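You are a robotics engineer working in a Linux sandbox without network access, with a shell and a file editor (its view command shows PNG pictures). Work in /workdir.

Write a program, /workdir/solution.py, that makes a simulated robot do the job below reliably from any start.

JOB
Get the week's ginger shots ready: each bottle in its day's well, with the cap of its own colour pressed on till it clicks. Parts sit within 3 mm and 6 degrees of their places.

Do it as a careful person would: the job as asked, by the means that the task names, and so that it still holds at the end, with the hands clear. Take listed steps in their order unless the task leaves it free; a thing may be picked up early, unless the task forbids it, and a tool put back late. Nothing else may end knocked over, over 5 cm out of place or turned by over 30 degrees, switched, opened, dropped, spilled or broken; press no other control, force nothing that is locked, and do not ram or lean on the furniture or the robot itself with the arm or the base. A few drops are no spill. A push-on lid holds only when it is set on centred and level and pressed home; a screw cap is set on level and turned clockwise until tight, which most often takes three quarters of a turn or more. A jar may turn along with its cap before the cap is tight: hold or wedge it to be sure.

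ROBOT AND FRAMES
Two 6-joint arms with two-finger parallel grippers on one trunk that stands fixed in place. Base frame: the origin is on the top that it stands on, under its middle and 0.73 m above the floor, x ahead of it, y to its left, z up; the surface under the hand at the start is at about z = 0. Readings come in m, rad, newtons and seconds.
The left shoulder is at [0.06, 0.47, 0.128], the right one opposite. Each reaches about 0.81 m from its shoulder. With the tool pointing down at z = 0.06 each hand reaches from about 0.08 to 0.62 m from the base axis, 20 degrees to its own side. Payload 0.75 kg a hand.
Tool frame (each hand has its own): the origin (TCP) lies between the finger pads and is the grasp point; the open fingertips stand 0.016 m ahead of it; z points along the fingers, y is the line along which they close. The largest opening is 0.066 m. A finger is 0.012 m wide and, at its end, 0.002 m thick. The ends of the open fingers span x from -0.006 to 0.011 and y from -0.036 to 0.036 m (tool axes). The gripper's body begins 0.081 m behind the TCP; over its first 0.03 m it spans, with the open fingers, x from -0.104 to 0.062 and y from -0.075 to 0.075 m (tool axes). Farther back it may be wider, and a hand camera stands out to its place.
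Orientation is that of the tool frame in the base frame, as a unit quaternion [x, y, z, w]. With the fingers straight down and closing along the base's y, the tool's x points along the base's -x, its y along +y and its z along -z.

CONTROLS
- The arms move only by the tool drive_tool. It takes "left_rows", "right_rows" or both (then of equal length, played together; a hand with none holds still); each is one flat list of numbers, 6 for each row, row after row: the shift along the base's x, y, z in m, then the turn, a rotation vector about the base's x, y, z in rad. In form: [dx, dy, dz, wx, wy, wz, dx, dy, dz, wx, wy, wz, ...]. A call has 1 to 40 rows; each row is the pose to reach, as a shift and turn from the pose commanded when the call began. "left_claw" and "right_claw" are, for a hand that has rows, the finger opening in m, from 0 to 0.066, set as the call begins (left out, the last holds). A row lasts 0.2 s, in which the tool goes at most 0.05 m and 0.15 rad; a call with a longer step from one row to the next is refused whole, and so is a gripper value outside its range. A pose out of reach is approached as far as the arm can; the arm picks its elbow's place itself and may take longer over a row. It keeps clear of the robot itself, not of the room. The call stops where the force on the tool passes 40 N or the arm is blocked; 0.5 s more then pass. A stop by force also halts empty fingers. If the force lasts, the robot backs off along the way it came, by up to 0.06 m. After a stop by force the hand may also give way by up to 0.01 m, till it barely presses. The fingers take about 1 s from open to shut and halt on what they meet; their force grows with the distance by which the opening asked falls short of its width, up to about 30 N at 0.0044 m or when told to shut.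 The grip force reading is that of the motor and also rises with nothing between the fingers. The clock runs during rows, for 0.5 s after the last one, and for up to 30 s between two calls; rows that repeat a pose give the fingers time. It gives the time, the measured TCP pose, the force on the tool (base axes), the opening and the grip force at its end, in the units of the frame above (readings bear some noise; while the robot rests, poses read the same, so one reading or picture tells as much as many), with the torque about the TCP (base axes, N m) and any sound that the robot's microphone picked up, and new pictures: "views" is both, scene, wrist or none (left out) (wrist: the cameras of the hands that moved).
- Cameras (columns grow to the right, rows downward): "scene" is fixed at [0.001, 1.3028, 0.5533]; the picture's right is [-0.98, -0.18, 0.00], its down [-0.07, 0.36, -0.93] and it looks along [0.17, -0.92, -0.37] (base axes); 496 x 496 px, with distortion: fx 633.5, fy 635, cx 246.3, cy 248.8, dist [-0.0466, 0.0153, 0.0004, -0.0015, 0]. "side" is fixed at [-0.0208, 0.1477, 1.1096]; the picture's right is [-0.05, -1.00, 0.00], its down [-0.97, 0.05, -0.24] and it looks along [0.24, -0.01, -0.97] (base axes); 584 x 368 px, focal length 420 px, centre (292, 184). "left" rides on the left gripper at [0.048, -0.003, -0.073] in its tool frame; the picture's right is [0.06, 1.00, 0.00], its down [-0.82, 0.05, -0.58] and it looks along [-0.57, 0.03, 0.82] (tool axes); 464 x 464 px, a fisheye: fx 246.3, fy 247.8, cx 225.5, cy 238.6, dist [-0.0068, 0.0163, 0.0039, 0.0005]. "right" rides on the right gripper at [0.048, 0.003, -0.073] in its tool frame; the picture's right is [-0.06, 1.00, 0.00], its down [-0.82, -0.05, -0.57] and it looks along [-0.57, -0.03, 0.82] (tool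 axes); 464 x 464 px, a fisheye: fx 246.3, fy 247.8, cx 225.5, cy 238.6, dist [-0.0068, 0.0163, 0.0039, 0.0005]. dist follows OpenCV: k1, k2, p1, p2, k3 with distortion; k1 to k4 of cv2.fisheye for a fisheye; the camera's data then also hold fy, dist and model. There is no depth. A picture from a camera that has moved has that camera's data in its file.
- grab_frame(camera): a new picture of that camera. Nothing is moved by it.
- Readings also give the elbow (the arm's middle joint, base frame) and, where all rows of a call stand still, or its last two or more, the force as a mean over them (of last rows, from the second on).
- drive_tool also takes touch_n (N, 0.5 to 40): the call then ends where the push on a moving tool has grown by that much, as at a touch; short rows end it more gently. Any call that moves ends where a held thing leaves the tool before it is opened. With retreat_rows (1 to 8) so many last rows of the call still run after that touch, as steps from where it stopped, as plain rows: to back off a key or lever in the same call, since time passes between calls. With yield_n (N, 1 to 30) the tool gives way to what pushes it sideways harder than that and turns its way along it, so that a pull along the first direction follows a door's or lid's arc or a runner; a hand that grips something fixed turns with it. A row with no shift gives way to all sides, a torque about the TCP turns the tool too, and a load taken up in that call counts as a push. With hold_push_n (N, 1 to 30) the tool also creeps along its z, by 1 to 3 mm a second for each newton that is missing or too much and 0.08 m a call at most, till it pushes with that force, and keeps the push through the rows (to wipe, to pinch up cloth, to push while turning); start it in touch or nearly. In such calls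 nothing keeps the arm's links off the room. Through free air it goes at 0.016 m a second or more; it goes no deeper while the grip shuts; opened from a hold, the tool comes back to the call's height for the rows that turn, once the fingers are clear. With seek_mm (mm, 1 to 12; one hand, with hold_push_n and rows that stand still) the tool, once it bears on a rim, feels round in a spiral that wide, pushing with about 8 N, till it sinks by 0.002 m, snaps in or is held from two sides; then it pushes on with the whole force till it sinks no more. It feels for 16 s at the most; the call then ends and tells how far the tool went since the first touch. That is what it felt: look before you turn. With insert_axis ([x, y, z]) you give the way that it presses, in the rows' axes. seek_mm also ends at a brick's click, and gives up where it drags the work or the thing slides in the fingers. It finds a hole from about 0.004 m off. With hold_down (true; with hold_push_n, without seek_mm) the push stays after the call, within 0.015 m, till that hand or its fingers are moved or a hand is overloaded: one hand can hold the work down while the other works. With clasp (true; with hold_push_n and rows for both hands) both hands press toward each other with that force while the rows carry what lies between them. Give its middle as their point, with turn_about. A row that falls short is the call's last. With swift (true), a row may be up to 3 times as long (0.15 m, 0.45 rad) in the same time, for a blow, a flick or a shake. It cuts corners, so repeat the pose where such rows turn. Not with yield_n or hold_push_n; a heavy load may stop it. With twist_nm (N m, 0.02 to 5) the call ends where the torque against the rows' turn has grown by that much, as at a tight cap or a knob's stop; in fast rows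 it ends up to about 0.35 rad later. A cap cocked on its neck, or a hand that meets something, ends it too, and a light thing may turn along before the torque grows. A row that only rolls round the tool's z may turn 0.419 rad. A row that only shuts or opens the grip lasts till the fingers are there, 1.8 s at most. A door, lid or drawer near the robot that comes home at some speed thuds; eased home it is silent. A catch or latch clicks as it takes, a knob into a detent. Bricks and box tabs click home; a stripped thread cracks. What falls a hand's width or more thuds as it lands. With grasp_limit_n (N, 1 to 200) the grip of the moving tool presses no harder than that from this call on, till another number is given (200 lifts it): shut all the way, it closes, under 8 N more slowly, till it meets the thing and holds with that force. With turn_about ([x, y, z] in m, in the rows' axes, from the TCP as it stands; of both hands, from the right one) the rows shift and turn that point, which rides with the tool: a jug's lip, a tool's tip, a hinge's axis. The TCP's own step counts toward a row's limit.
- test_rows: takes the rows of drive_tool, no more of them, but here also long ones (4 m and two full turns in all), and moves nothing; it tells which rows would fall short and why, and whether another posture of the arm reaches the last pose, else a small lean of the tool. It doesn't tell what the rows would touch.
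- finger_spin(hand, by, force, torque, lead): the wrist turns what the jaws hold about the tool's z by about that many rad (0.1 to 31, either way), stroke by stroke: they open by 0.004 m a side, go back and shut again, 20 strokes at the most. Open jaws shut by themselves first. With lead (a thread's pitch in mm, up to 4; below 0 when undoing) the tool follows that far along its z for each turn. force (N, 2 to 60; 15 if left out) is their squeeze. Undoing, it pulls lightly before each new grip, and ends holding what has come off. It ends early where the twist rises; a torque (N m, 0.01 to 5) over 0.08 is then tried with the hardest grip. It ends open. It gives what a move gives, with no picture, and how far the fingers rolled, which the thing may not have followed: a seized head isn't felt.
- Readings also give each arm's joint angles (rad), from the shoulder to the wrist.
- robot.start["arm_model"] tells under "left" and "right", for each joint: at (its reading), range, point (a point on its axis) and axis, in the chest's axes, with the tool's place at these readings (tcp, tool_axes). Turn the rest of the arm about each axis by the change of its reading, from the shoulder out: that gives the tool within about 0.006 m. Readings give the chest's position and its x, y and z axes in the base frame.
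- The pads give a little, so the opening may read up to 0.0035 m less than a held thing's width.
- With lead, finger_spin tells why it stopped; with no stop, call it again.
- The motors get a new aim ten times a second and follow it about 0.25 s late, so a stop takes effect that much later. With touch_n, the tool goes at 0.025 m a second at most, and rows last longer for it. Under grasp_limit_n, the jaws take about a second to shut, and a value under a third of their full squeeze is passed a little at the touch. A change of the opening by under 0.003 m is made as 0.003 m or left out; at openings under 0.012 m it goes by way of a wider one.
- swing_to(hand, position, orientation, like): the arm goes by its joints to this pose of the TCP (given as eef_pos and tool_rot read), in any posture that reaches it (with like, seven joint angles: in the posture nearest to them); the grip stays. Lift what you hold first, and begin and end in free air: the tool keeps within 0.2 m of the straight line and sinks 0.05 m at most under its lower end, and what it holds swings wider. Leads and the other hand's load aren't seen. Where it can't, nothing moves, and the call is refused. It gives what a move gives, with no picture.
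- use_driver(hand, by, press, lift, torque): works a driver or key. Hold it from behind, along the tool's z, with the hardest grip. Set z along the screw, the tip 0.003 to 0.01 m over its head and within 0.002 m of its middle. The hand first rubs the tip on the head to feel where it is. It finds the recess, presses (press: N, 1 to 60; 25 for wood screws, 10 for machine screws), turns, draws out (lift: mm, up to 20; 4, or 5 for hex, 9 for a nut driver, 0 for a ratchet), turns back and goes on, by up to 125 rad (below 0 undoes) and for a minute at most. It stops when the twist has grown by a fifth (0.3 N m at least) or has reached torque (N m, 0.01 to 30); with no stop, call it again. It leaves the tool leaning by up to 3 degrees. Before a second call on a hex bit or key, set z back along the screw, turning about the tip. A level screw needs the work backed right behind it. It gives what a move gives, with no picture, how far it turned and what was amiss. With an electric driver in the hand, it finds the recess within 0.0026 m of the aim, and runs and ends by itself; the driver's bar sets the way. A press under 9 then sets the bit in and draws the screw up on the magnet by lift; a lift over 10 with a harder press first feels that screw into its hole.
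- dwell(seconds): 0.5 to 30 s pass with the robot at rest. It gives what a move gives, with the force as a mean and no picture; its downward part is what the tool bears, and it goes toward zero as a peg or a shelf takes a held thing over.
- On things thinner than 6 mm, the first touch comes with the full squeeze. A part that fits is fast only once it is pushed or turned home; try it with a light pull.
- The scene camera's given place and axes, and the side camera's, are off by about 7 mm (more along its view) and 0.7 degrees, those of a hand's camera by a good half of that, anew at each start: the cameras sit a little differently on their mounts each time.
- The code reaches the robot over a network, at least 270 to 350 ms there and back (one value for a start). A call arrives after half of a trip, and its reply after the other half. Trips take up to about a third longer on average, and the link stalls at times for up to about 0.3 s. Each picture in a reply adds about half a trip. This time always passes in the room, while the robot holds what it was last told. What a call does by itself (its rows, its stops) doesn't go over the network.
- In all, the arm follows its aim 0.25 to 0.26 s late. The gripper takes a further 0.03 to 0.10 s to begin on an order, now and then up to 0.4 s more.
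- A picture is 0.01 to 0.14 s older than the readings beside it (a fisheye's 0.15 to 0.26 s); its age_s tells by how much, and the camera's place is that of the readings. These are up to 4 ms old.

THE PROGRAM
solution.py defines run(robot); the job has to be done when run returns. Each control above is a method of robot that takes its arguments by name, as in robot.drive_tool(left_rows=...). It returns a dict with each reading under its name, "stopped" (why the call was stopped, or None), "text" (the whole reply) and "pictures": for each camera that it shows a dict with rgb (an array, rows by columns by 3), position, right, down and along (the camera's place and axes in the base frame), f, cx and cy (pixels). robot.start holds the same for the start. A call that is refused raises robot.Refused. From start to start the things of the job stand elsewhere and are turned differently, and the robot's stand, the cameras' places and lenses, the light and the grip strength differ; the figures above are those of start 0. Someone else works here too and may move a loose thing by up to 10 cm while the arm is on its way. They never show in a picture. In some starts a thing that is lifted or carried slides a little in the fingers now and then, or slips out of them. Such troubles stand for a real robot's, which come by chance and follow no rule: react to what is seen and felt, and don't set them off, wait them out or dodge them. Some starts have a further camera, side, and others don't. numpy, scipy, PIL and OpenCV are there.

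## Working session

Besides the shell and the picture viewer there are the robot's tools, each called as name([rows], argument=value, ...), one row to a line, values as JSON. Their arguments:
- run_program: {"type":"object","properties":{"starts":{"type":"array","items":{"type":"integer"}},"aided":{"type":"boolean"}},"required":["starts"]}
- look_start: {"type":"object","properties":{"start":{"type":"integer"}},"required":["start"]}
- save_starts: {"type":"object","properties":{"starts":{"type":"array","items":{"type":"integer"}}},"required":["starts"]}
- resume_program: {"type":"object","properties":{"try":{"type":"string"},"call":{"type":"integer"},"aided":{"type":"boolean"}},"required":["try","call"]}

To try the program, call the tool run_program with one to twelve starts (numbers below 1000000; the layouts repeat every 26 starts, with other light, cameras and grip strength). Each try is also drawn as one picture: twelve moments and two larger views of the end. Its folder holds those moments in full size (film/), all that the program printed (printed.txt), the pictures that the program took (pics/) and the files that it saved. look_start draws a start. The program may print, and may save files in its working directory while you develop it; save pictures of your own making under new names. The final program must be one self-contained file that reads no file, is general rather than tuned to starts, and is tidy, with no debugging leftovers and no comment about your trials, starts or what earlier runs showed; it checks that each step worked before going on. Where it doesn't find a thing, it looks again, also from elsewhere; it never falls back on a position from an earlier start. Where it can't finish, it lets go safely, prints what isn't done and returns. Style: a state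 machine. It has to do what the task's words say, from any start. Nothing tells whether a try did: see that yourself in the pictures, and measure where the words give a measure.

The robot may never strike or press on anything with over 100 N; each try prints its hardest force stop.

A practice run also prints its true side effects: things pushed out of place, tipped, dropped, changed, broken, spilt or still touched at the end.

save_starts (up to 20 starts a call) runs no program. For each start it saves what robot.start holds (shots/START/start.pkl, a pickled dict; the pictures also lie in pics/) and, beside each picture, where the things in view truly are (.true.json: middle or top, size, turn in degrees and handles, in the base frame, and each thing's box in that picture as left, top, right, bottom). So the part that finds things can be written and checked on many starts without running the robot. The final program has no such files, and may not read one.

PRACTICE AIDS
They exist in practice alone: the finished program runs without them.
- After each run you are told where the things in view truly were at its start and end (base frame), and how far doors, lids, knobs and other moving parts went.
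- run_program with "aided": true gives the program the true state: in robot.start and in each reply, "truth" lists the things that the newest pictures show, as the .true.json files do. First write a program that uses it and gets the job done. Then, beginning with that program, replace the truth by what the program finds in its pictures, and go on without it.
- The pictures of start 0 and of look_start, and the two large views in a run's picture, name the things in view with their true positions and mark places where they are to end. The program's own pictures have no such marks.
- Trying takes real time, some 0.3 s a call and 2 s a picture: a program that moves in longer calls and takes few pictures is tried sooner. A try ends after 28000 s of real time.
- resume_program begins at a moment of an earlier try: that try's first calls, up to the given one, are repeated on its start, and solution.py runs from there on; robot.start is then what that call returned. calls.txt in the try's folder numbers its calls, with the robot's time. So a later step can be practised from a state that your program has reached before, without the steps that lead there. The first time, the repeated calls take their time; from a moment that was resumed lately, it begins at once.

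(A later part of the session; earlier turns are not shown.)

```bash
cd /workdir && ls && wc -l src/*.py && cat src/g_job.py
```

```text
__pycache__
build.sh
cal.pkl
cal1.py
cal2.py
cal3.py
camlib.py
cols.pkl
core.py
dev.py
devlib.py
e1.py
ed.py
exp.py
fa.py
fing.pkl
fing1.py
fr.py
fr2.py
fric.py
kin.py
lay.py
lg.py
mont.py
o1.txt
o2.txt
pics
runs
seg.sh
shots
show.py
solution.py
src
src_v1
standfit.py
start0
surveys.pkl
t1.py
t10.py
t11.py
t12.py
t13.py
t14.py
t15.py
t2.py
t3.py
t4.py
t5.py
t6.py
t7.py
t8.py
t9.py
tr.py
u1.py
u2.py
u3.py
u4.py
u5.py
u6.py
u7.py
u8.py
u9.py
v
  268 src/a_base.py
  261 src/b_cal.py
  142 src/c_rig.py
  190 src/d_see.py
  138 src/d_shape.py
  266 src/e_room.py
   91 src/f_eyes.py
  420 src/g_job.py
 1776 total


# ---------------------------------------------------------------- the job

TOUR = [(0.26, 0.48, -90), (0.26, 0.43, -120), (0.14, 0.18, -120), (0.22, 0.18, -90),
        (0.26, 0.33, -60), (0.26, 0.33, -30), (0.24, 0.40, 0)]
MOST_TRIES, MOST_SEARCHES, MOST_MISSES = 10, 5, 4
FIRM_PUSH, HARD_PUSH = 24.0, 34.0


class State(Enum):
    SURVEY = auto()
    CALIBRATE = auto()
    CHOOSE = auto()
    SEARCH = auto()
    APPROACH = auto()
    LOOK_AROUND = auto()
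    GRASP = auto()
    CARRY = auto()
    ALIGN = auto()
    LOWER = auto()
    PRESS = auto()
    TAMP = auto()
    CHECK = auto()
    PUT_BACK = auto()
    DROPPED = auto()
    FINISH = auto()
    DONE = auto()


class Job:
    """Each state has a method of its name that does one step, checks it and gives the next state."""

    def __init__(self, robot):
        self.rig = Rig(robot)
        self.room = Room(self.rig)
        self.eyes = Eyes(self.rig, self.room)
        self.parts = [(kind, day) for kind in (BOTTLE, CAP) for day in range(7)]
        self.tries = dict.fromkeys(self.parts, 0)
        self.searches = self.misses = self.clicks = 0
        self.shots, self.stand_seen = [], False
        self.part = self.leg = None
        self.last_seen = None    # where the part was on the table
        self.load = None         # the held part's pose in the tool's axes
        self.entry = None        # where the load's foot meets the table, the well's rim or the bottle's mouth
        self.heading = None      # how the hand is turned there
        self.free_strain = None  # the arm's strain before the load touched down

    def run(self, state=State.SURVEY):
        while state is not State.DONE:
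            state = getattr(self, state.name.lower())()

    # -- what is at hand

    @property
    def hand(self):
        return self.leg.hand

    @property
    def kind(self):
        return self.part[0]

    @property
    def day(self):
        return self.part[1]

    def days_done(self, kind):
        return self.room.filled if kind is BOTTLE else self.room.capped

    def to_do(self):
        return [(kind, day) for kind, day in self.parts if day not in self.days_done(kind)]

    def holding(self):
        return self.rig.opening(self.hand) > 1.2 * self.kind.radius

    def foot(self):
        return self.rig.pose(self.hand)(self.load.p)

    def goal(self):
        """Where the load's foot is to end on this leg."""
        return self.room.seat(*self.part) if self.leg.spot is None else self.leg.spot

    def bulk(self, hand):
        spheres = hand_bulk(self.rig.opening(hand))
        if self.load is None:
            return spheres
        heights = np.arange(0.01, self.kind.height, 0.015)
        return np.r_[spheres, placed(self.load, np.c_[np.outer(heights, UP), 0 * heights + self.kind.radius])]

    # -- moves

    def travel(self, hand, goal, **options):
        return self.rig.go(hand, *self.room.route(hand, goal, self.bulk(hand)), **options)

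    def rise(self, hand, height):
        """Straight up until the fingertips are at this height."""
        for _ in range(3):
            lack = height - self.rig.pose(hand)(FINGERTIP)[2]
            if lack < 0.008 or not self.rig.step(hand, np.r_[lack * UP, 0, 0, 0]):
                break

    def park(self, hand):
        if norm(self.rig.pose(hand).p - parked(hand).p) > 0.04:
            self.rise(hand, HOVER)
            self.travel(hand, parked(hand), claw=OPEN)

    def come_down(self, pose, point, *heights):
        """Down to a pose by way of some heights above it, then exactly over it with a point of the tool."""
        return (all(self.rig.close_in(self.hand, pose.shifted(height * UP)) for height in heights + (0.0,))
                and self.rig.centre(self.hand, point, pose(point)))

    def bear_down(self, pose, depth):
        """Commands the tool that much lower and back onto the vertical through `pose`.  Gives how far it sank."""
        before = self.rig.pose(self.hand).p[2]
        self.rig.close_in(self.hand, Pose(at_height(pose.p, before - depth), pose.R), stride=0.006)
        return before - self.rig.pose(self.hand).p[2]

    def let_go(self):
        self.rig.grip(self.hand, release_opening(self.kind))
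        self.load = None
        self.rise(self.hand, HOVER + 0.01)
        self.rig.grip(self.hand, OPEN)

    def look_at(self, target, heading, height=HOVER):
        self.travel(self.hand, self.room.viewpoint(self.hand, target, heading, height)[1], claw=OPEN)
        return self.eyes.look(self.hand)

    def tour(self, hand, offset=0.0):
        """Pictures of the table from above a hand's half."""
        shots = []
        for x, y, heading in TOUR:
            heading = (np.radians(heading) + 6 * offset) * side_of(hand)
            self.travel(hand, stance((x + offset, y * side_of(hand), HIGH), heading), claw=OPEN)
            shots.append(self.rig.shoot(hand))
        self.park(hand)
        return shots

    def next_tours(self):
        """Tours with both hands, each time from somewhat other places."""
        offset = (0.0, 0.04, -0.04)[self.searches % 3]
        self.searches += 1
        self.shots = self.tour("left", offset) + self.tour("right", offset)

    # -- getting to know the table

    def survey(self):
        for hand in HANDS:
            arm, pose = self.rig.arms[hand], self.rig.pose(hand)
            out = (pose.p - arm.shoulder) * [1, 1, 0]
            above = at_height(arm.shoulder + unit(out) * min(norm(out), 0.42), HIGH + 0.02)
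            self.rig.go(hand, Pose(above, pose.R), parked(hand), claw=OPEN)
        self.rig.calibration.reset_stand(Pose(np.array([2.0, 0, 0]), np.eye(3)))
        self.next_tours()
        for shot in self.shots:
            self.rig.calibration.learn_from_fingers(shot)
        if not self.eyes.find_stand(self.shots):
            return State.SURVEY if self.searches < MOST_SEARCHES else State.FINISH
        self.take_stock()
        return State.CALIBRATE

    def take_stock(self):
        views = self.eyes.views(self.shots)
        self.room.places.clear()
        self.eyes.spot(views, self.to_do())
        self.room.map_table(views)

    def calibrate(self):
        """Each hand looks at the stand from close by, turned and leaning in several ways."""
        for hand in HANDS:
            arm, side = self.rig.arms[hand], side_of(hand)
            for twist, lean, z in ((0, 0, 0.2), (1.4, 0, 0.15), (0.3, 0.4, 0.16), (-1.4, 0, 0.15), (-0.6, 0.35, 0.2), (-2.4, 0, 0.17)):
                targets = self.room.stand([(x, y, z) for x in (-0.1, -0.05, 0, 0.05, 0.1) for y in (-0.05, 0, 0.05)])
                out = (targets - arm.shoulder) * [1, 1, 0]
                tips = targets - unit(out) * np.maximum(norm(out) - 0.46 - 0.1 * lean, 0)[:, None]
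                poses = [stance(tip, arm.bearing(tip) + twist * side, lean) for tip in tips]
                risks = self.room.risks(hand, poses, hand_bulk(OPEN))
                best = np.argmin(risks + 10 * norm(tips - self.room.stand.p))
                if risks[best] < 2 and self.travel(hand, poses[best]):
                    shot = self.rig.shoot(hand)
                    self.eyes.learn(shot, self.eyes.masked(shot), 0.04)
                    self.shots.append(shot)
            self.park(hand)
        self.take_stock()
        return State.CHOOSE

    def choose(self):
        """Takes the next part, a cap only when its bottle is in, and plans its way."""
        ready = [part for part in self.to_do()
                 if self.tries[part] < MOST_TRIES and (part[0] is BOTTLE or part[1] in self.room.filled)]
        if any(part not in self.room.places for part in ready) and self.searches < MOST_SEARCHES:
            return State.SEARCH
        ready = [part for part in ready if part in self.room.places]
        if not ready:
            return State.FINISH
        self.part, self.leg = self.room.easiest(sorted(ready, key=lambda part: part != self.part))
        self.tries[self.part] += 1
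        self.last_seen = self.room.places[self.part]
        self.park(other(self.hand))
        return State.APPROACH

    def search(self):
        """Looks over the whole table again."""
        for hand in HANDS:
            self.park(hand)
        self.next_tours()
        if sum(self.eyes.learn(shot, self.eyes.masked(shot)) for shot in self.shots) < 2:
            self.eyes.find_stand(self.shots)
        self.take_stock()
        return State.CHOOSE

    # -- picking up

    def approach(self):
        """Makes sure from close by that the part is still there."""
        view = self.look_at(self.last_seen + self.kind.height / 2 * UP, self.leg.heading)
        found = self.eyes.spot([view], self.to_do(), self.last_seen)
        if self.part not in found:
            return State.LOOK_AROUND
        return State.GRASP if norm(found[self.part] - self.last_seen) < 0.015 else State.CHOOSE

    def look_around(self):
        """Looks for the part from several sides of where it was."""
        self.room.places.pop(self.part, None)
        bearing, views = self.rig.arms[self.hand].bearing(self.last_seen), []
        self.rise(self.hand, HOVER)
        for twist in (0, 1.6, -1.6):
            views.append(self.look_at(self.last_seen, bearing + twist, 0.2))
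            if self.part in self.eyes.spot(views, self.to_do(), self.last_seen):
                break
        return State.CHOOSE

    def grasp(self):
        """Measures the part from just above it, grips it and lifts it."""
        hand, kind, heading, lean = self.hand, self.kind, self.leg.heading, self.leg.lean
        foot = self.room.places[self.part]
        self.travel(hand, stance(at_height(foot, HOVER), heading, lean), claw=kind.opening)
        pose = None
        if self.come_down(stance(at_height(foot, kind.height + 0.012), heading, lean), FINGERTIP, 0.015):
            pose = self.measure(Pose(foot, about_z(heading)))
        if pose is None or not self.come_down(stance(pose.p + kind.grip_height * UP, heading, lean), FINGERTIP, 0.009):
            self.rise(hand, HOVER)
            return State.CHOOSE
        self.rig.grip(hand, 0.0)
        if abs(self.rig.opening(hand) - 2 * kind.radius) > 0.005:
            self.let_go()
            return State.CHOOSE
        self.load = self.rig.pose(hand).inverse() @ pose
        self.load.p[1] = 0
        del self.room.places[self.part]
        self.misses = 0
        self.rise(hand, CARRY + kind.grip_height)
        return State.CARRY if self.see_load() else State.DROPPED

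    def measure(self, guess):
        view = self.eyes.look(self.hand)
        pose, fit = fit_part(view, self.kind.outline, self.day, guess, [0.004, 0.004, 0.002, 0.005, 0.005])
        return self.as_reached(view) @ pose if fit > 0.55 and paint_shows(view, *self.part, pose.p) > 0.3 else None

    def as_reached(self, view):
        """From where the view shows things to where the tool has to go for them."""
        return self.rig.pose(self.hand) @ view.tool.inverse()

    def see_load(self):
        """Looks how the part lies in the fingers.  Gives the view, or None if the part is gone."""
        if not self.holding():
            return None
        held = self.rig.pose(self.hand) @ self.load
        view = self.eyes.look(self.hand, [held(upright(np.zeros(3), self.kind.radius + 0.003, 0, self.kind.height))])
        best, guess = 0.5, view.tool @ self.load
        for spreads in ([0.001, 0.0007, 0.002, 0.005, 0.015], [0.003, 0.001, 0.005, 0.01, 0.08]):
            if best < 0.85:
                pose, fit = fit_part(view, self.kind.outline, self.day, guess, spreads)
                if fit > best:
                    best, self.load = fit + 0.12, view.tool.inverse() @ pose
        return view if self.holding() else None

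    def dropped(self):
        """The part has left the fingers: it is looked for under the hand."""
        self.last_seen = at_height(self.foot(), 0)
        self.let_go()
        return State.LOOK_AROUND

    # -- putting down

    def tool_for(self, foot, heading):
        """The tool's pose that has the load upright with its foot there."""
        tool = Pose(foot, np.eye(3)) @ self.load.inverse()
        return Pose(foot, about_z(heading - attitude(tool.R)[0])) @ self.load.inverse()

    def heading_for(self, foot):
        headings = self.rig.arms[self.hand].bearing(foot) + TWISTS
        without = [(BOTTLE, self.day)] if self.kind is CAP else []
        risks = [self.room.risks(self.hand, [self.tool_for(at_height(foot, z), heading) for heading in headings],
                                 hand_bulk(release_opening(self.kind)), without) for z in (foot[2], foot[2] + 0.03, CARRY)]
        return headings[np.argmin(np.max(risks, 0) + 0.05 * TWISTS ** 2)]

    def carry(self):
        """Brings the load over its goal and looks where exactly it has to go."""
        capping = self.kind is CAP and self.leg.spot is None
        self.heading = self.heading_for(self.goal())
        aside = about_z(self.heading) @ [max(0.022 - 0.06 * self.leg.lean, 0), 0, 0.008] if capping else 0
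        arrived = self.travel(self.hand, self.tool_for(at_height(self.goal(), CARRY) + aside, self.heading), stride=0.025)
        view = self.see_load()
        if not view:
            return State.DROPPED
        self.stand_seen = view.shows_stand
        if self.leg.spot is not None:
            self.entry = self.leg.spot
        else:
            entry = self.eyes.mouth(view, self.day) if capping else at_height(self.goal(), STAND_TOP)
            if entry is None:
                return self.missed()
            self.entry = self.as_reached(view)(entry)
        return State.ALIGN if arrived else self.missed()

    def align(self):
        """Holds the load upright just above its entry and looks once more."""
        came = self.come_down(self.tool_for(self.entry + 0.009 * UP, self.heading), self.load.p, 0.012)
        view = self.see_load()
        if not view:
            return State.DROPPED
        if self.kind is BOTTLE and self.leg.spot is None:
            came = came and (view.shows_stand or self.stand_seen)
            self.entry = self.as_reached(view)(at_height(self.goal(), STAND_TOP))
        if came and self.come_down(self.tool_for(self.entry + 0.004 * UP, self.heading), self.load.p):
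            return State.LOWER
        return self.missed()

    def lower(self):
        """Lowers the load until it rests, and checks that it got all the way down."""
        pose, floor = self.tool_for(self.entry, self.heading), self.goal()[2]
        self.free_strain, self.clicks = self.rig.strain(self.hand), self.rig.clicks
        rest, owed = self.rig.push(self.hand), 0.0
        for _ in range(14):
            depth = np.clip(self.foot()[2] - floor, 0.003, 0.007)
            owed = max(owed + depth - self.bear_down(pose, depth), 0)
            gap = self.foot()[2] - floor
            if not self.holding() or owed > (0.005 if gap < 0.004 else 0.012) or self.rig.push(self.hand) > rest + 12:
                break
        if not self.holding():
            return State.DROPPED
        down = gap < 0.008
        if down and self.kind is CAP and self.leg.spot is None:
            return State.PRESS
        self.rig.ease(self.hand, self.free_strain)
        if not down and self.leg.spot is None:
            while self.foot()[2] < self.entry[2] and self.bear_down(pose, -0.008) < 0:
                pass
            return self.missed()
        foot = at_height(self.foot(), 0)
        self.let_go()
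        if self.leg.spot is None:
            return State.CHECK
        self.room.places[self.part] = foot
        return State.CHOOSE

    def missed(self):
        """Lifts the load clear for another go."""
        if not self.holding():
            return State.DROPPED
        self.misses += 1
        self.rise(self.hand, CARRY + self.kind.grip_height)
        return State.CARRY if self.misses != MOST_MISSES else State.PUT_BACK

    def put_back(self):
        """Takes the load back to where it stood, to begin anew."""
        self.leg.spot = self.last_seen
        return State.CARRY

    def push_home(self, force):
        """Pushes straight down, harder step by step, till the cap clicks or the force is reached."""
        pose, rest = self.rig.pose(self.hand), self.rig.push(self.hand)
        for _ in range(18):
            if self.clicked() or self.rig.push(self.hand) > rest + force or self.rig.pose(self.hand).p[2] < pose.p[2] - 0.006:
                break
            self.bear_down(pose, 0.004)
        self.rig.ease(self.hand, self.free_strain)

    def clicked(self):
        return self.rig.clicks > self.clicks

    def press(self):
        """Presses the held cap home."""
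        self.push_home(FIRM_PUSH)
        self.let_go()
        return State.CHECK if self.clicked() else State.TAMP

    def tamp(self):
        """Presses on the cap's top with the fingers shut."""
        self.rig.grip(self.hand, 0.0)
        top = at_height(self.entry, CAP_SEAT + CAP_HEIGHT)
        self.come_down(stance(top + 0.005 * UP, self.heading, self.leg.lean), FINGERTIP, 0.01)
        self.free_strain = self.rig.strain(self.hand)
        self.bear_down(self.rig.pose(self.hand), 0.006)
        self.push_home(HARD_PUSH)
        self.rise(self.hand, HOVER + 0.01)
        self.rig.grip(self.hand, OPEN)
        return State.CHECK

    def check(self):
        """Looks whether the part is in its place, if need be from other sides."""
        seat = self.room.seat(*self.part)
        seen = self.eyes.in_place(self.eyes.look(self.hand), *self.part)
        for twist in (0, 1.6, -1.6):
            heading = self.rig.arms[self.hand].bearing(seat) + twist
            seen = seen or self.eyes.in_place(self.look_at(seat + self.kind.height * UP, heading, 0.16), *self.part)
        if seen and (self.kind is BOTTLE or self.clicked()):
            self.days_done(self.kind).add(self.day)
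        return State.CHOOSE

    def finish(self):
        for hand in HANDS:
            self.park(hand)
        for kind, day in self.to_do():
            print(f"Not done: the {COLOURS[day]} {kind.name} for {DAYS[day]}.")
        return State.DONE


def run(robot):
    Job(robot).run()
```

```bash
cd /workdir && cat src/a_base.py src/c_rig.py
```

```text
"""Ginger shots: stand each bottle in its day's well, then press its own cap on.

The hand cameras calibrate both arms on the fingertips and on the stand, find the
parts, and guide every pick and every placing.  A state machine runs the job.
"""
import itertools
from dataclasses import dataclass
from enum import Enum, auto

import cv2
import numpy as np
from scipy import ndimage
from scipy.optimize import linear_sum_assignment
from scipy.spatial.distance import cdist
from scipy.spatial.transform import Rotation

HANDS = ("left", "right")
COLOURS = ("red", "orange", "white", "green", "blue", "purple", "black")
DAYS = ("MON", "TUE", "WED", "THU", "FRI", "SAT", "SUN")
UP = np.array([0.0, 0.0, 1.0])

# The parts (m).  The stand's x runs from MON to SUN.
STAND_HALF = (0.175, 0.043)
STAND_TOP = 0.036
WELL_PITCH, WELL_Y, WELL_RADIUS, WELL_FLOOR = 0.048, 0.011, 0.0185, 0.012
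TAG_Y, TAG_HALF = -0.027, (0.0204, 0.0098)
BOTTLE_HEIGHT, BOTTLE_RADIUS, NECK_RADIUS = 0.081, 0.0165, 0.0094
CAP_HEIGHT, CAP_RADIUS, CAP_SEAT = 0.018, 0.0135, 0.080

# The gripper (m, tool axes).
OPEN = 0.066
FINGERTIP = np.array([0.0034, 0.0, 0.0162])
CAMERA = np.array([0.048, 0.0, -0.073])


# ---------------------------------------------------------------- geometry

def turn(vector):
    return Rotation.from_rotvec(vector).as_matrix()


def turn_of(matrix):
    return Rotation.from_matrix(matrix).as_rotvec()


def about_z(angle):
    c, s = np.cos(angle), np.sin(angle)
    return np.array([[c, -s, 0], [s, c, 0], [0, 0, 1.0]])


def about_y(angle):
    c, s = np.cos(angle), np.sin(angle)
    return np.array([[c, 0, s], [0, 1.0, 0], [-s, 0, c]])


def wrap(angle):
    return (angle + np.pi) % (2 * np.pi) - np.pi


def norm(vectors):
    return np.linalg.norm(vectors, axis=-1)


def unit(vectors):
    return vectors / (norm(vectors)[..., None] + 1e-12)


def at_height(point, z):
    return np.array([point[0], point[1], z])


def circle(count):
    angles = np.arange(count) * 2 * np.pi / count
    return np.stack([np.cos(angles), np.sin(angles), np.zeros(count)], 1)


def hand_axes(heading, lean=0.0):
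    """Fingers down, the camera looking toward `heading`; `lean` tips the fingers that way."""
    return about_z(heading) @ about_y(np.pi - lean)


@dataclass
class Pose:
    p: np.ndarray
    R: np.ndarray

    def __matmul__(self, other):
        return Pose(self.R @ other.p + self.p, self.R @ other.R)

    def __call__(self, points):
        return np.asarray(points) @ self.R.T + self.p

    def inverse(self):
        return Pose(-self.R.T @ self.p, self.R.T)

    def nudged(self, step):
        """Shifted by step[:3] and turned about its own origin by step[3:]."""
        return Pose(self.p + step[:3], turn(step[3:]) @ self.R)

    def shifted(self, shift):
        return Pose(self.p + shift, self.R)

    def step_to(self, other):
        return np.r_[other.p - self.p, turn_of(other.R @ self.R.T)]


def jacobian(function, size, step=1e-5):
    base = function(np.zeros(size))
    return base, np.stack([(function(e) - base) / step for e in np.eye(size) * step], -1)


# ---------------------------------------------------------------- kinematics

class Kinematics:
    """One arm's chain, from the robot's own arm model."""
    JOINTS = [0, 1, 3, 4, 5, 6]

    def __init__(self, model, chest):
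        self.points = np.array(model["point"])[self.JOINTS] + chest
        self.axes = unit(np.array(model["axis"])[self.JOINTS])
        self.limits = np.array(model["range"])[self.JOINTS]
        self.tool = Pose(np.array(model["tcp"]) + chest,
                         Rotation.from_matrix(np.array(model["tool_axes"]).T).as_matrix())
        self.tool, self.points, self.axes = self.chain(-np.array(model["at"])[self.JOINTS])
        self.shoulder = self.points[1]
        upper = self.points[2] - self.shoulder
        self.upper, self.crank = norm(upper), np.arctan2(upper[0], upper[2])
        self.fore = norm(self.points[4] - self.points[2])
        self.hand = norm(self.tool.p - self.points[4])
        self.signs = np.sign(self.axes.sum(1))

    def chain(self, q):
        """The tool's pose and the joints' points and axes at the angles q."""
        link, points, axes = Pose(np.zeros(3), np.eye(3)), [], []
        for point, axis, R in zip(self.points, self.axes, turn(self.axes * np.c_[q])):
            points.append(link(point))
            axes.append(link.R @ axis)
            link = link @ Pose(point - R @ point, R)
        return link @ self.tool, np.array(points), np.array(axes)

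    def wrist(self, pose):
        return pose.p - self.hand * pose.R[:, 2]

    def bearing(self, point):
        return np.arctan2(point[1] - self.shoulder[1], point[0] - self.shoulder[0])

    def angles(self, pose):
        """Joint angles for a tool pose; beyond reach, those of the stretched arm."""
        x, y, z = self.wrist(pose) - self.shoulder
        radius, span = np.hypot(x, y), np.sqrt(x * x + y * y + z * z)
        cosine = (self.upper ** 2 + span ** 2 - self.fore ** 2) / (2 * self.upper * span)
        upper = np.arctan2(radius, z) - np.arccos(np.clip(cosine, -1, 1))
        fore = np.arctan2(radius - self.upper * np.sin(upper), z - self.upper * np.cos(upper))
        waist = np.arctan2(y, x)
        R = (about_z(waist) @ about_y(fore)).T @ pose.R
        return self.signs * np.array([
            waist, upper - self.crank, fore - upper + self.crank, np.arctan2(R[1, 2], R[0, 2]),
            np.arccos(np.clip(R[2, 2], -1, 1)), np.arctan2(R[2, 1], -R[2, 0])])

    def slack(self, pose):
        """How far (m) the pose lies inside the arm's reach; below zero if it is outside."""
        q = self.angles(pose)
        joints = np.minimum(q - self.limits[:, 0], self.limits[:, 1] - q).min()
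        return min(self.upper + self.fore - norm(self.wrist(pose) - self.shoulder), 0.2 * joints)


# ---------------------------------------------------------------- pictures

class View:
    """A hand camera's picture with the pose that it was taken from."""

    def __init__(self, picture, pose):
        self.picture, self.pose, self.rgb = picture, pose, picture["rgb"]
        self.focal = np.array([picture["f"], picture.get("fy", picture["f"])])
        self.centre = np.array([picture["cx"], picture["cy"]])
        self.dist = np.array(picture["dist"])

    def stretch(self, angle):
        k, square = self.dist, angle * angle
        return 1 + square * (k[0] + square * (k[1] + square * (k[2] + square * k[3])))

    def project(self, points, pose=None):
        pose = pose or self.pose
        local = (np.asarray(points) - pose.p) @ pose.R
        radius = np.hypot(local[..., 0], local[..., 1]) + 1e-12
        angle = np.arctan2(radius, local[..., 2])
        return local[..., :2] * (angle * self.stretch(angle) / radius)[..., None] * self.focal + self.centre

    def rays(self, pixels):
        plane = (np.asarray(pixels, float) - self.centre) / self.focal
        angle = seen = norm(plane) + 1e-12
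        for _ in range(5):
            angle = seen / self.stretch(angle)
        local = np.concatenate([plane * (np.sin(angle) / seen)[..., None], np.cos(angle)[..., None]], -1)
        return local @ self.pose.R.T

    def on_level(self, pixels, z):
        rays = self.rays(pixels)
        return self.pose.p + rays * ((z - self.pose.p[2]) / np.minimum(rays[..., 2], -1e-3))[..., None]


def stated_pose(picture):
    axes = np.array([picture["right"], picture["down"], picture["along"]]).T
    return Pose(np.array(picture["position"], float), Rotation.from_matrix(axes).as_matrix())


def sample(image, pixels):
    """The image's values at any array of pixel positions; zero outside."""
    pixels = np.asarray(pixels, np.float32)
    grid = pixels.reshape(-1, pixels.shape[-2], 2)
    values = cv2.remap(image, grid, None, cv2.INTER_LINEAR)
    return values.reshape(pixels.shape[:-1] + image.shape[2:])


def smooth(image, sigma=0.7):
    return cv2.GaussianBlur(np.asarray(image, np.float32), (0, 0), sigma)


def picture_normals(view, points, tangents, outward, pose=None):
    """Pixels of edge points and the edges' normals in the picture, on the `outward` side."""
    pixels = view.project(points, pose)
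    along = view.project(points + 1e-4 * tangents, pose) - pixels
    normals = unit(np.stack([along[:, 1], -along[:, 0]], 1))
    side = ((view.project(points + 1e-4 * outward, pose) - pixels) * normals).sum(1)
    return pixels, normals * np.where(side < 0, -1.0, 1.0)[:, None]


def find_edges(image, pixels, normals, reach, least):
    """Where the image rises most along each normal, within `reach` pixels, and if by enough.

    In a colour image it is the change from the colour at one end to that at the other that counts.
    """
    steps = np.arange(-reach - 1, reach + 1.01, 0.5)
    profile = sample(image, pixels[:, None] + steps[:, None] * normals[:, None])
    if profile.ndim == 3:
        way = unit(profile[:, -2:].mean(1) - profile[:, :2].mean(1)) / (profile.mean((1, 2))[:, None] + 0.02)
        profile = (profile * way[:, None]).sum(2)
    rise, steps, rows = profile[:, 4:] - profile[:, :-4], steps[2:-2], np.arange(len(pixels))
    best = np.clip(np.argmax(rise * (1 - 0.4 * (steps / reach) ** 2), 1), 1, len(steps) - 2)
    for _ in range(2):
        best = best + (rise[rows, best + 1] > rise[rows, best]) - (rise[rows, best - 1] > rise[rows, best])
        best = np.clip(best, 1, len(steps) - 2)
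    before, peak, after = rise[rows, best - 1], rise[rows, best], rise[rows, best + 1]
    found = (peak >= before) & (peak >= after) & (peak > least)
    offset = steps[best] + found * 0.25 * (before - after) / np.minimum(before - 2 * peak + after, -1e-6)
    return pixels + offset[:, None] * normals, found


def fit_edges(locate, search, start, prior, reaches, noise=0.5):
    """Fits a model to edges, robustly and under a Gaussian prior about zero.

    locate(x) gives the model's pixels; search(x, reach) gives the edges found near them,
    their normals, which were found and which were in view.  Returns x, its covariance,
    which points fit and which were in view.
    """
    x, weight_of_prior = np.array(start, float), np.linalg.inv(prior)
    for reach in reaches:
        edges, normals, found, visible = search(x, reach)
        for _ in range(3):
            misfit, J = jacobian(lambda e: ((locate(x + e) - edges) * normals).sum(1), len(x))
            weights = (found & visible) / (1 + (misfit / (0.3 * reach)) ** 2) ** 2 / noise ** 2
            information = J.T @ (J * weights[:, None]) + weight_of_prior
            x = x - np.linalg.solve(information, J.T @ (weights * misfit) + weight_of_prior @ x)
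    return x, np.linalg.inv(information), found & visible & (abs(misfit) < 1.0), visible


def spread(*sigmas):
    return np.diag(np.square(np.hstack(sigmas)))


# ---------------------------------------------------------------- moving the arms

def side_of(hand):
    return 1 if hand == "left" else -1


def other(hand):
    return HANDS[1 - HANDS.index(hand)]


def stance(tip, heading, lean=0.0):
    """The tool's pose with its fingertips at `tip`."""
    R = hand_axes(heading, lean)
    return Pose(np.asarray(tip, float) - R @ FINGERTIP, R)


def attitude(R):
    """The tool's heading, and its tilt from straight down in its own axes."""
    heading = np.arctan2(-R[0, 1], R[1, 1])
    return heading, turn_of(hand_axes(heading).T @ R)


def line(arm, start, end, stride=0.035):
    """Poses along a straight line, turning the way that keeps the wrist's roll in range."""
    (first, first_tilt), (last, last_tilt) = attitude(start.R), attitude(end.R)
    before, after = arm.bearing(arm.wrist(start)), arm.bearing(arm.wrist(end))
    swing = wrap(last - after) - wrap(first - before) + wrap(after - before)
    count = int(max(norm(end.p - start.p) / stride, np.hypot(swing, norm(last_tilt - first_tilt)) / 0.125)) + 1
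    return [Pose(start.p + t * (end.p - start.p),
                 hand_axes(first + t * swing) @ turn(first_tilt + t * (last_tilt - first_tilt)))
            for t in np.arange(1, count + 1) / count]


class Rig:
    """Drives the arms in calibrated poses and keeps their newest readings.

    Friction lets each joint trail its command; `trail` tells to which side, from -1 to 1.
    """

    def __init__(self, robot):
        self.robot, self.readings = robot, robot.start
        chest = np.array(robot.start["chest position"])
        self.arms = {hand: Kinematics(robot.start["arm_model"][hand], chest) for hand in HANDS}
        self.calibration = Calibration(self.arms)
        self.aim = {hand: self.reading(hand) for hand in HANDS}
        self.trail = {hand: np.zeros(6) for hand in HANDS}
        self.clicks = 0

    def reading(self, hand):
        return tool_reading(self.readings, hand)

    def pose(self, hand):
        return self.calibration.true_pose(hand, self.reading(hand))

    def opening(self, hand):
        return self.readings[hand + "_opening"]

    def push(self, hand):
        return self.readings[hand + "_force"][2]

    def reach(self, hand, pose):
        return norm((pose.p - self.arms[hand].shoulder)[:2])

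    def play(self, hand):
        """How far (rad) each joint trails at most; the shoulder's friction grows with the reach."""
        shoulder = np.interp(self.reach(hand, self.aim[hand]), (0.3, 0.55), (0.005, 0.009))
        return np.array([0.0035, shoulder, 0.0045, 0.002, 0.0025, 0.003])

    def drive(self, hand, aims, claw=None, **options):
        """Commands the aims one after another.  False if the arm was stopped on the way."""
        for first in range(0, len(aims), 20):
            part = aims[first:first + 20]
            options[hand + "_rows"] = [float(v) for aim in part for v in self.aim[hand].step_to(aim)]
            if claw is not None and first == 0:
                self.readings = self.robot.drive_tool(**options, **{hand + "_claw": float(claw)})
            else:
                self.readings = self.robot.drive_tool(**options)
            self.clicks += any(word in str(self.readings.get("heard")) for word in ("snap", "click"))
            for change in np.diff([self.arms[hand].angles(aim) for aim in [self.aim[hand]] + part], axis=0):
                self.trail[hand] = np.clip(self.trail[hand] + change / self.play(hand), -1, 1)
            stopped = self.readings["stopped"] or norm(self.reading(hand).p - part[-1].p) > 0.09
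            self.aim[hand] = self.reading(hand) if stopped else part[-1]
            if stopped:
                return False
        return True

    def go(self, hand, *poses, stride=0.035, **options):
        """Commands straight lines through the poses; the soft joints leave the tool a little off."""
        aims = [self.aim[hand]]
        for pose in poses:
            sag = np.interp(self.reach(hand, pose), (0.42, 0.68), (0, 0.017))
            aims += line(self.arms[hand], aims[-1], self.calibration.read_pose(hand, pose.shifted(sag * UP)), stride)
        return self.drive(hand, aims[1:] + aims[-1:], **options)

    def step(self, hand, step, stride=0.02, **options):
        """Shifts and turns the command by a short step, and takes up the play of joints that turn back."""
        arm, aim = self.arms[hand], self.aim[hand]
        q = arm.angles(aim)
        change = arm.angles(aim.nudged(step)) - q
        slack = self.play(hand) * (np.sign(change) - self.trail[hand]) * np.interp(abs(change), (0.001, 0.003), (0, 1))
        start = arm.chain(q + slack)[0] @ arm.chain(q)[0].inverse() @ aim
        count = int(max(norm(step[:3]) / stride, norm(step[3:]) / 0.09)) + 1
        return self.drive(hand, [start.nudged(step * min(1, row / count)) for row in range(1, count + 2)], **options)

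    def lack(self, hand, pose):
        return self.reading(hand).step_to(self.calibration.read_pose(hand, pose))

    def close_in(self, hand, pose, **options):
        """Adds to the command what the tool still lacks of a pose near by."""
        return self.step(hand, self.lack(hand, pose), **options)

    def centre(self, hand, point, target, within=0.0008):
        """Brings a point of the tool over a target with the wrist, which has the least friction."""
        arm = self.arms[hand]
        for _ in range(5):
            pose, aim = self.pose(hand), self.aim[hand]
            error, lever = at_height(target - pose(point), 0), pose(point) - arm.wrist(pose)
            if norm(error) < within:
                break
            swing, tail = 0.8 * np.cross(lever, error) / (lever @ lever), aim.p - arm.wrist(aim)
            if not self.step(hand, np.r_[turn(swing) @ tail - tail, swing]):
                return False
        return norm((target - self.pose(hand)(point))[:2]) < 0.003

    def strain(self, hand):
        """How far the command lies beyond the tool."""
        return self.reading(hand).step_to(self.aim[hand])

    def ease(self, hand, strain):
        """Takes the command back to where it strains no more than that."""
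        step = self.aim[hand].step_to(self.reading(hand).nudged(strain))
        count = int(norm(step[:3]) / 0.015 + norm(step[3:]) / 0.1) + 1
        self.drive(hand, [self.aim[hand].nudged(step * min(1, row / count)) for row in range(1, count + 2)])

    def grip(self, hand, opening):
        self.drive(hand, [self.aim[hand]] * 3, claw=opening)

    def shoot(self, hand):
        self.drive(hand, [self.aim[hand]], views="wrist")
        return Shot(hand, self.readings)
```

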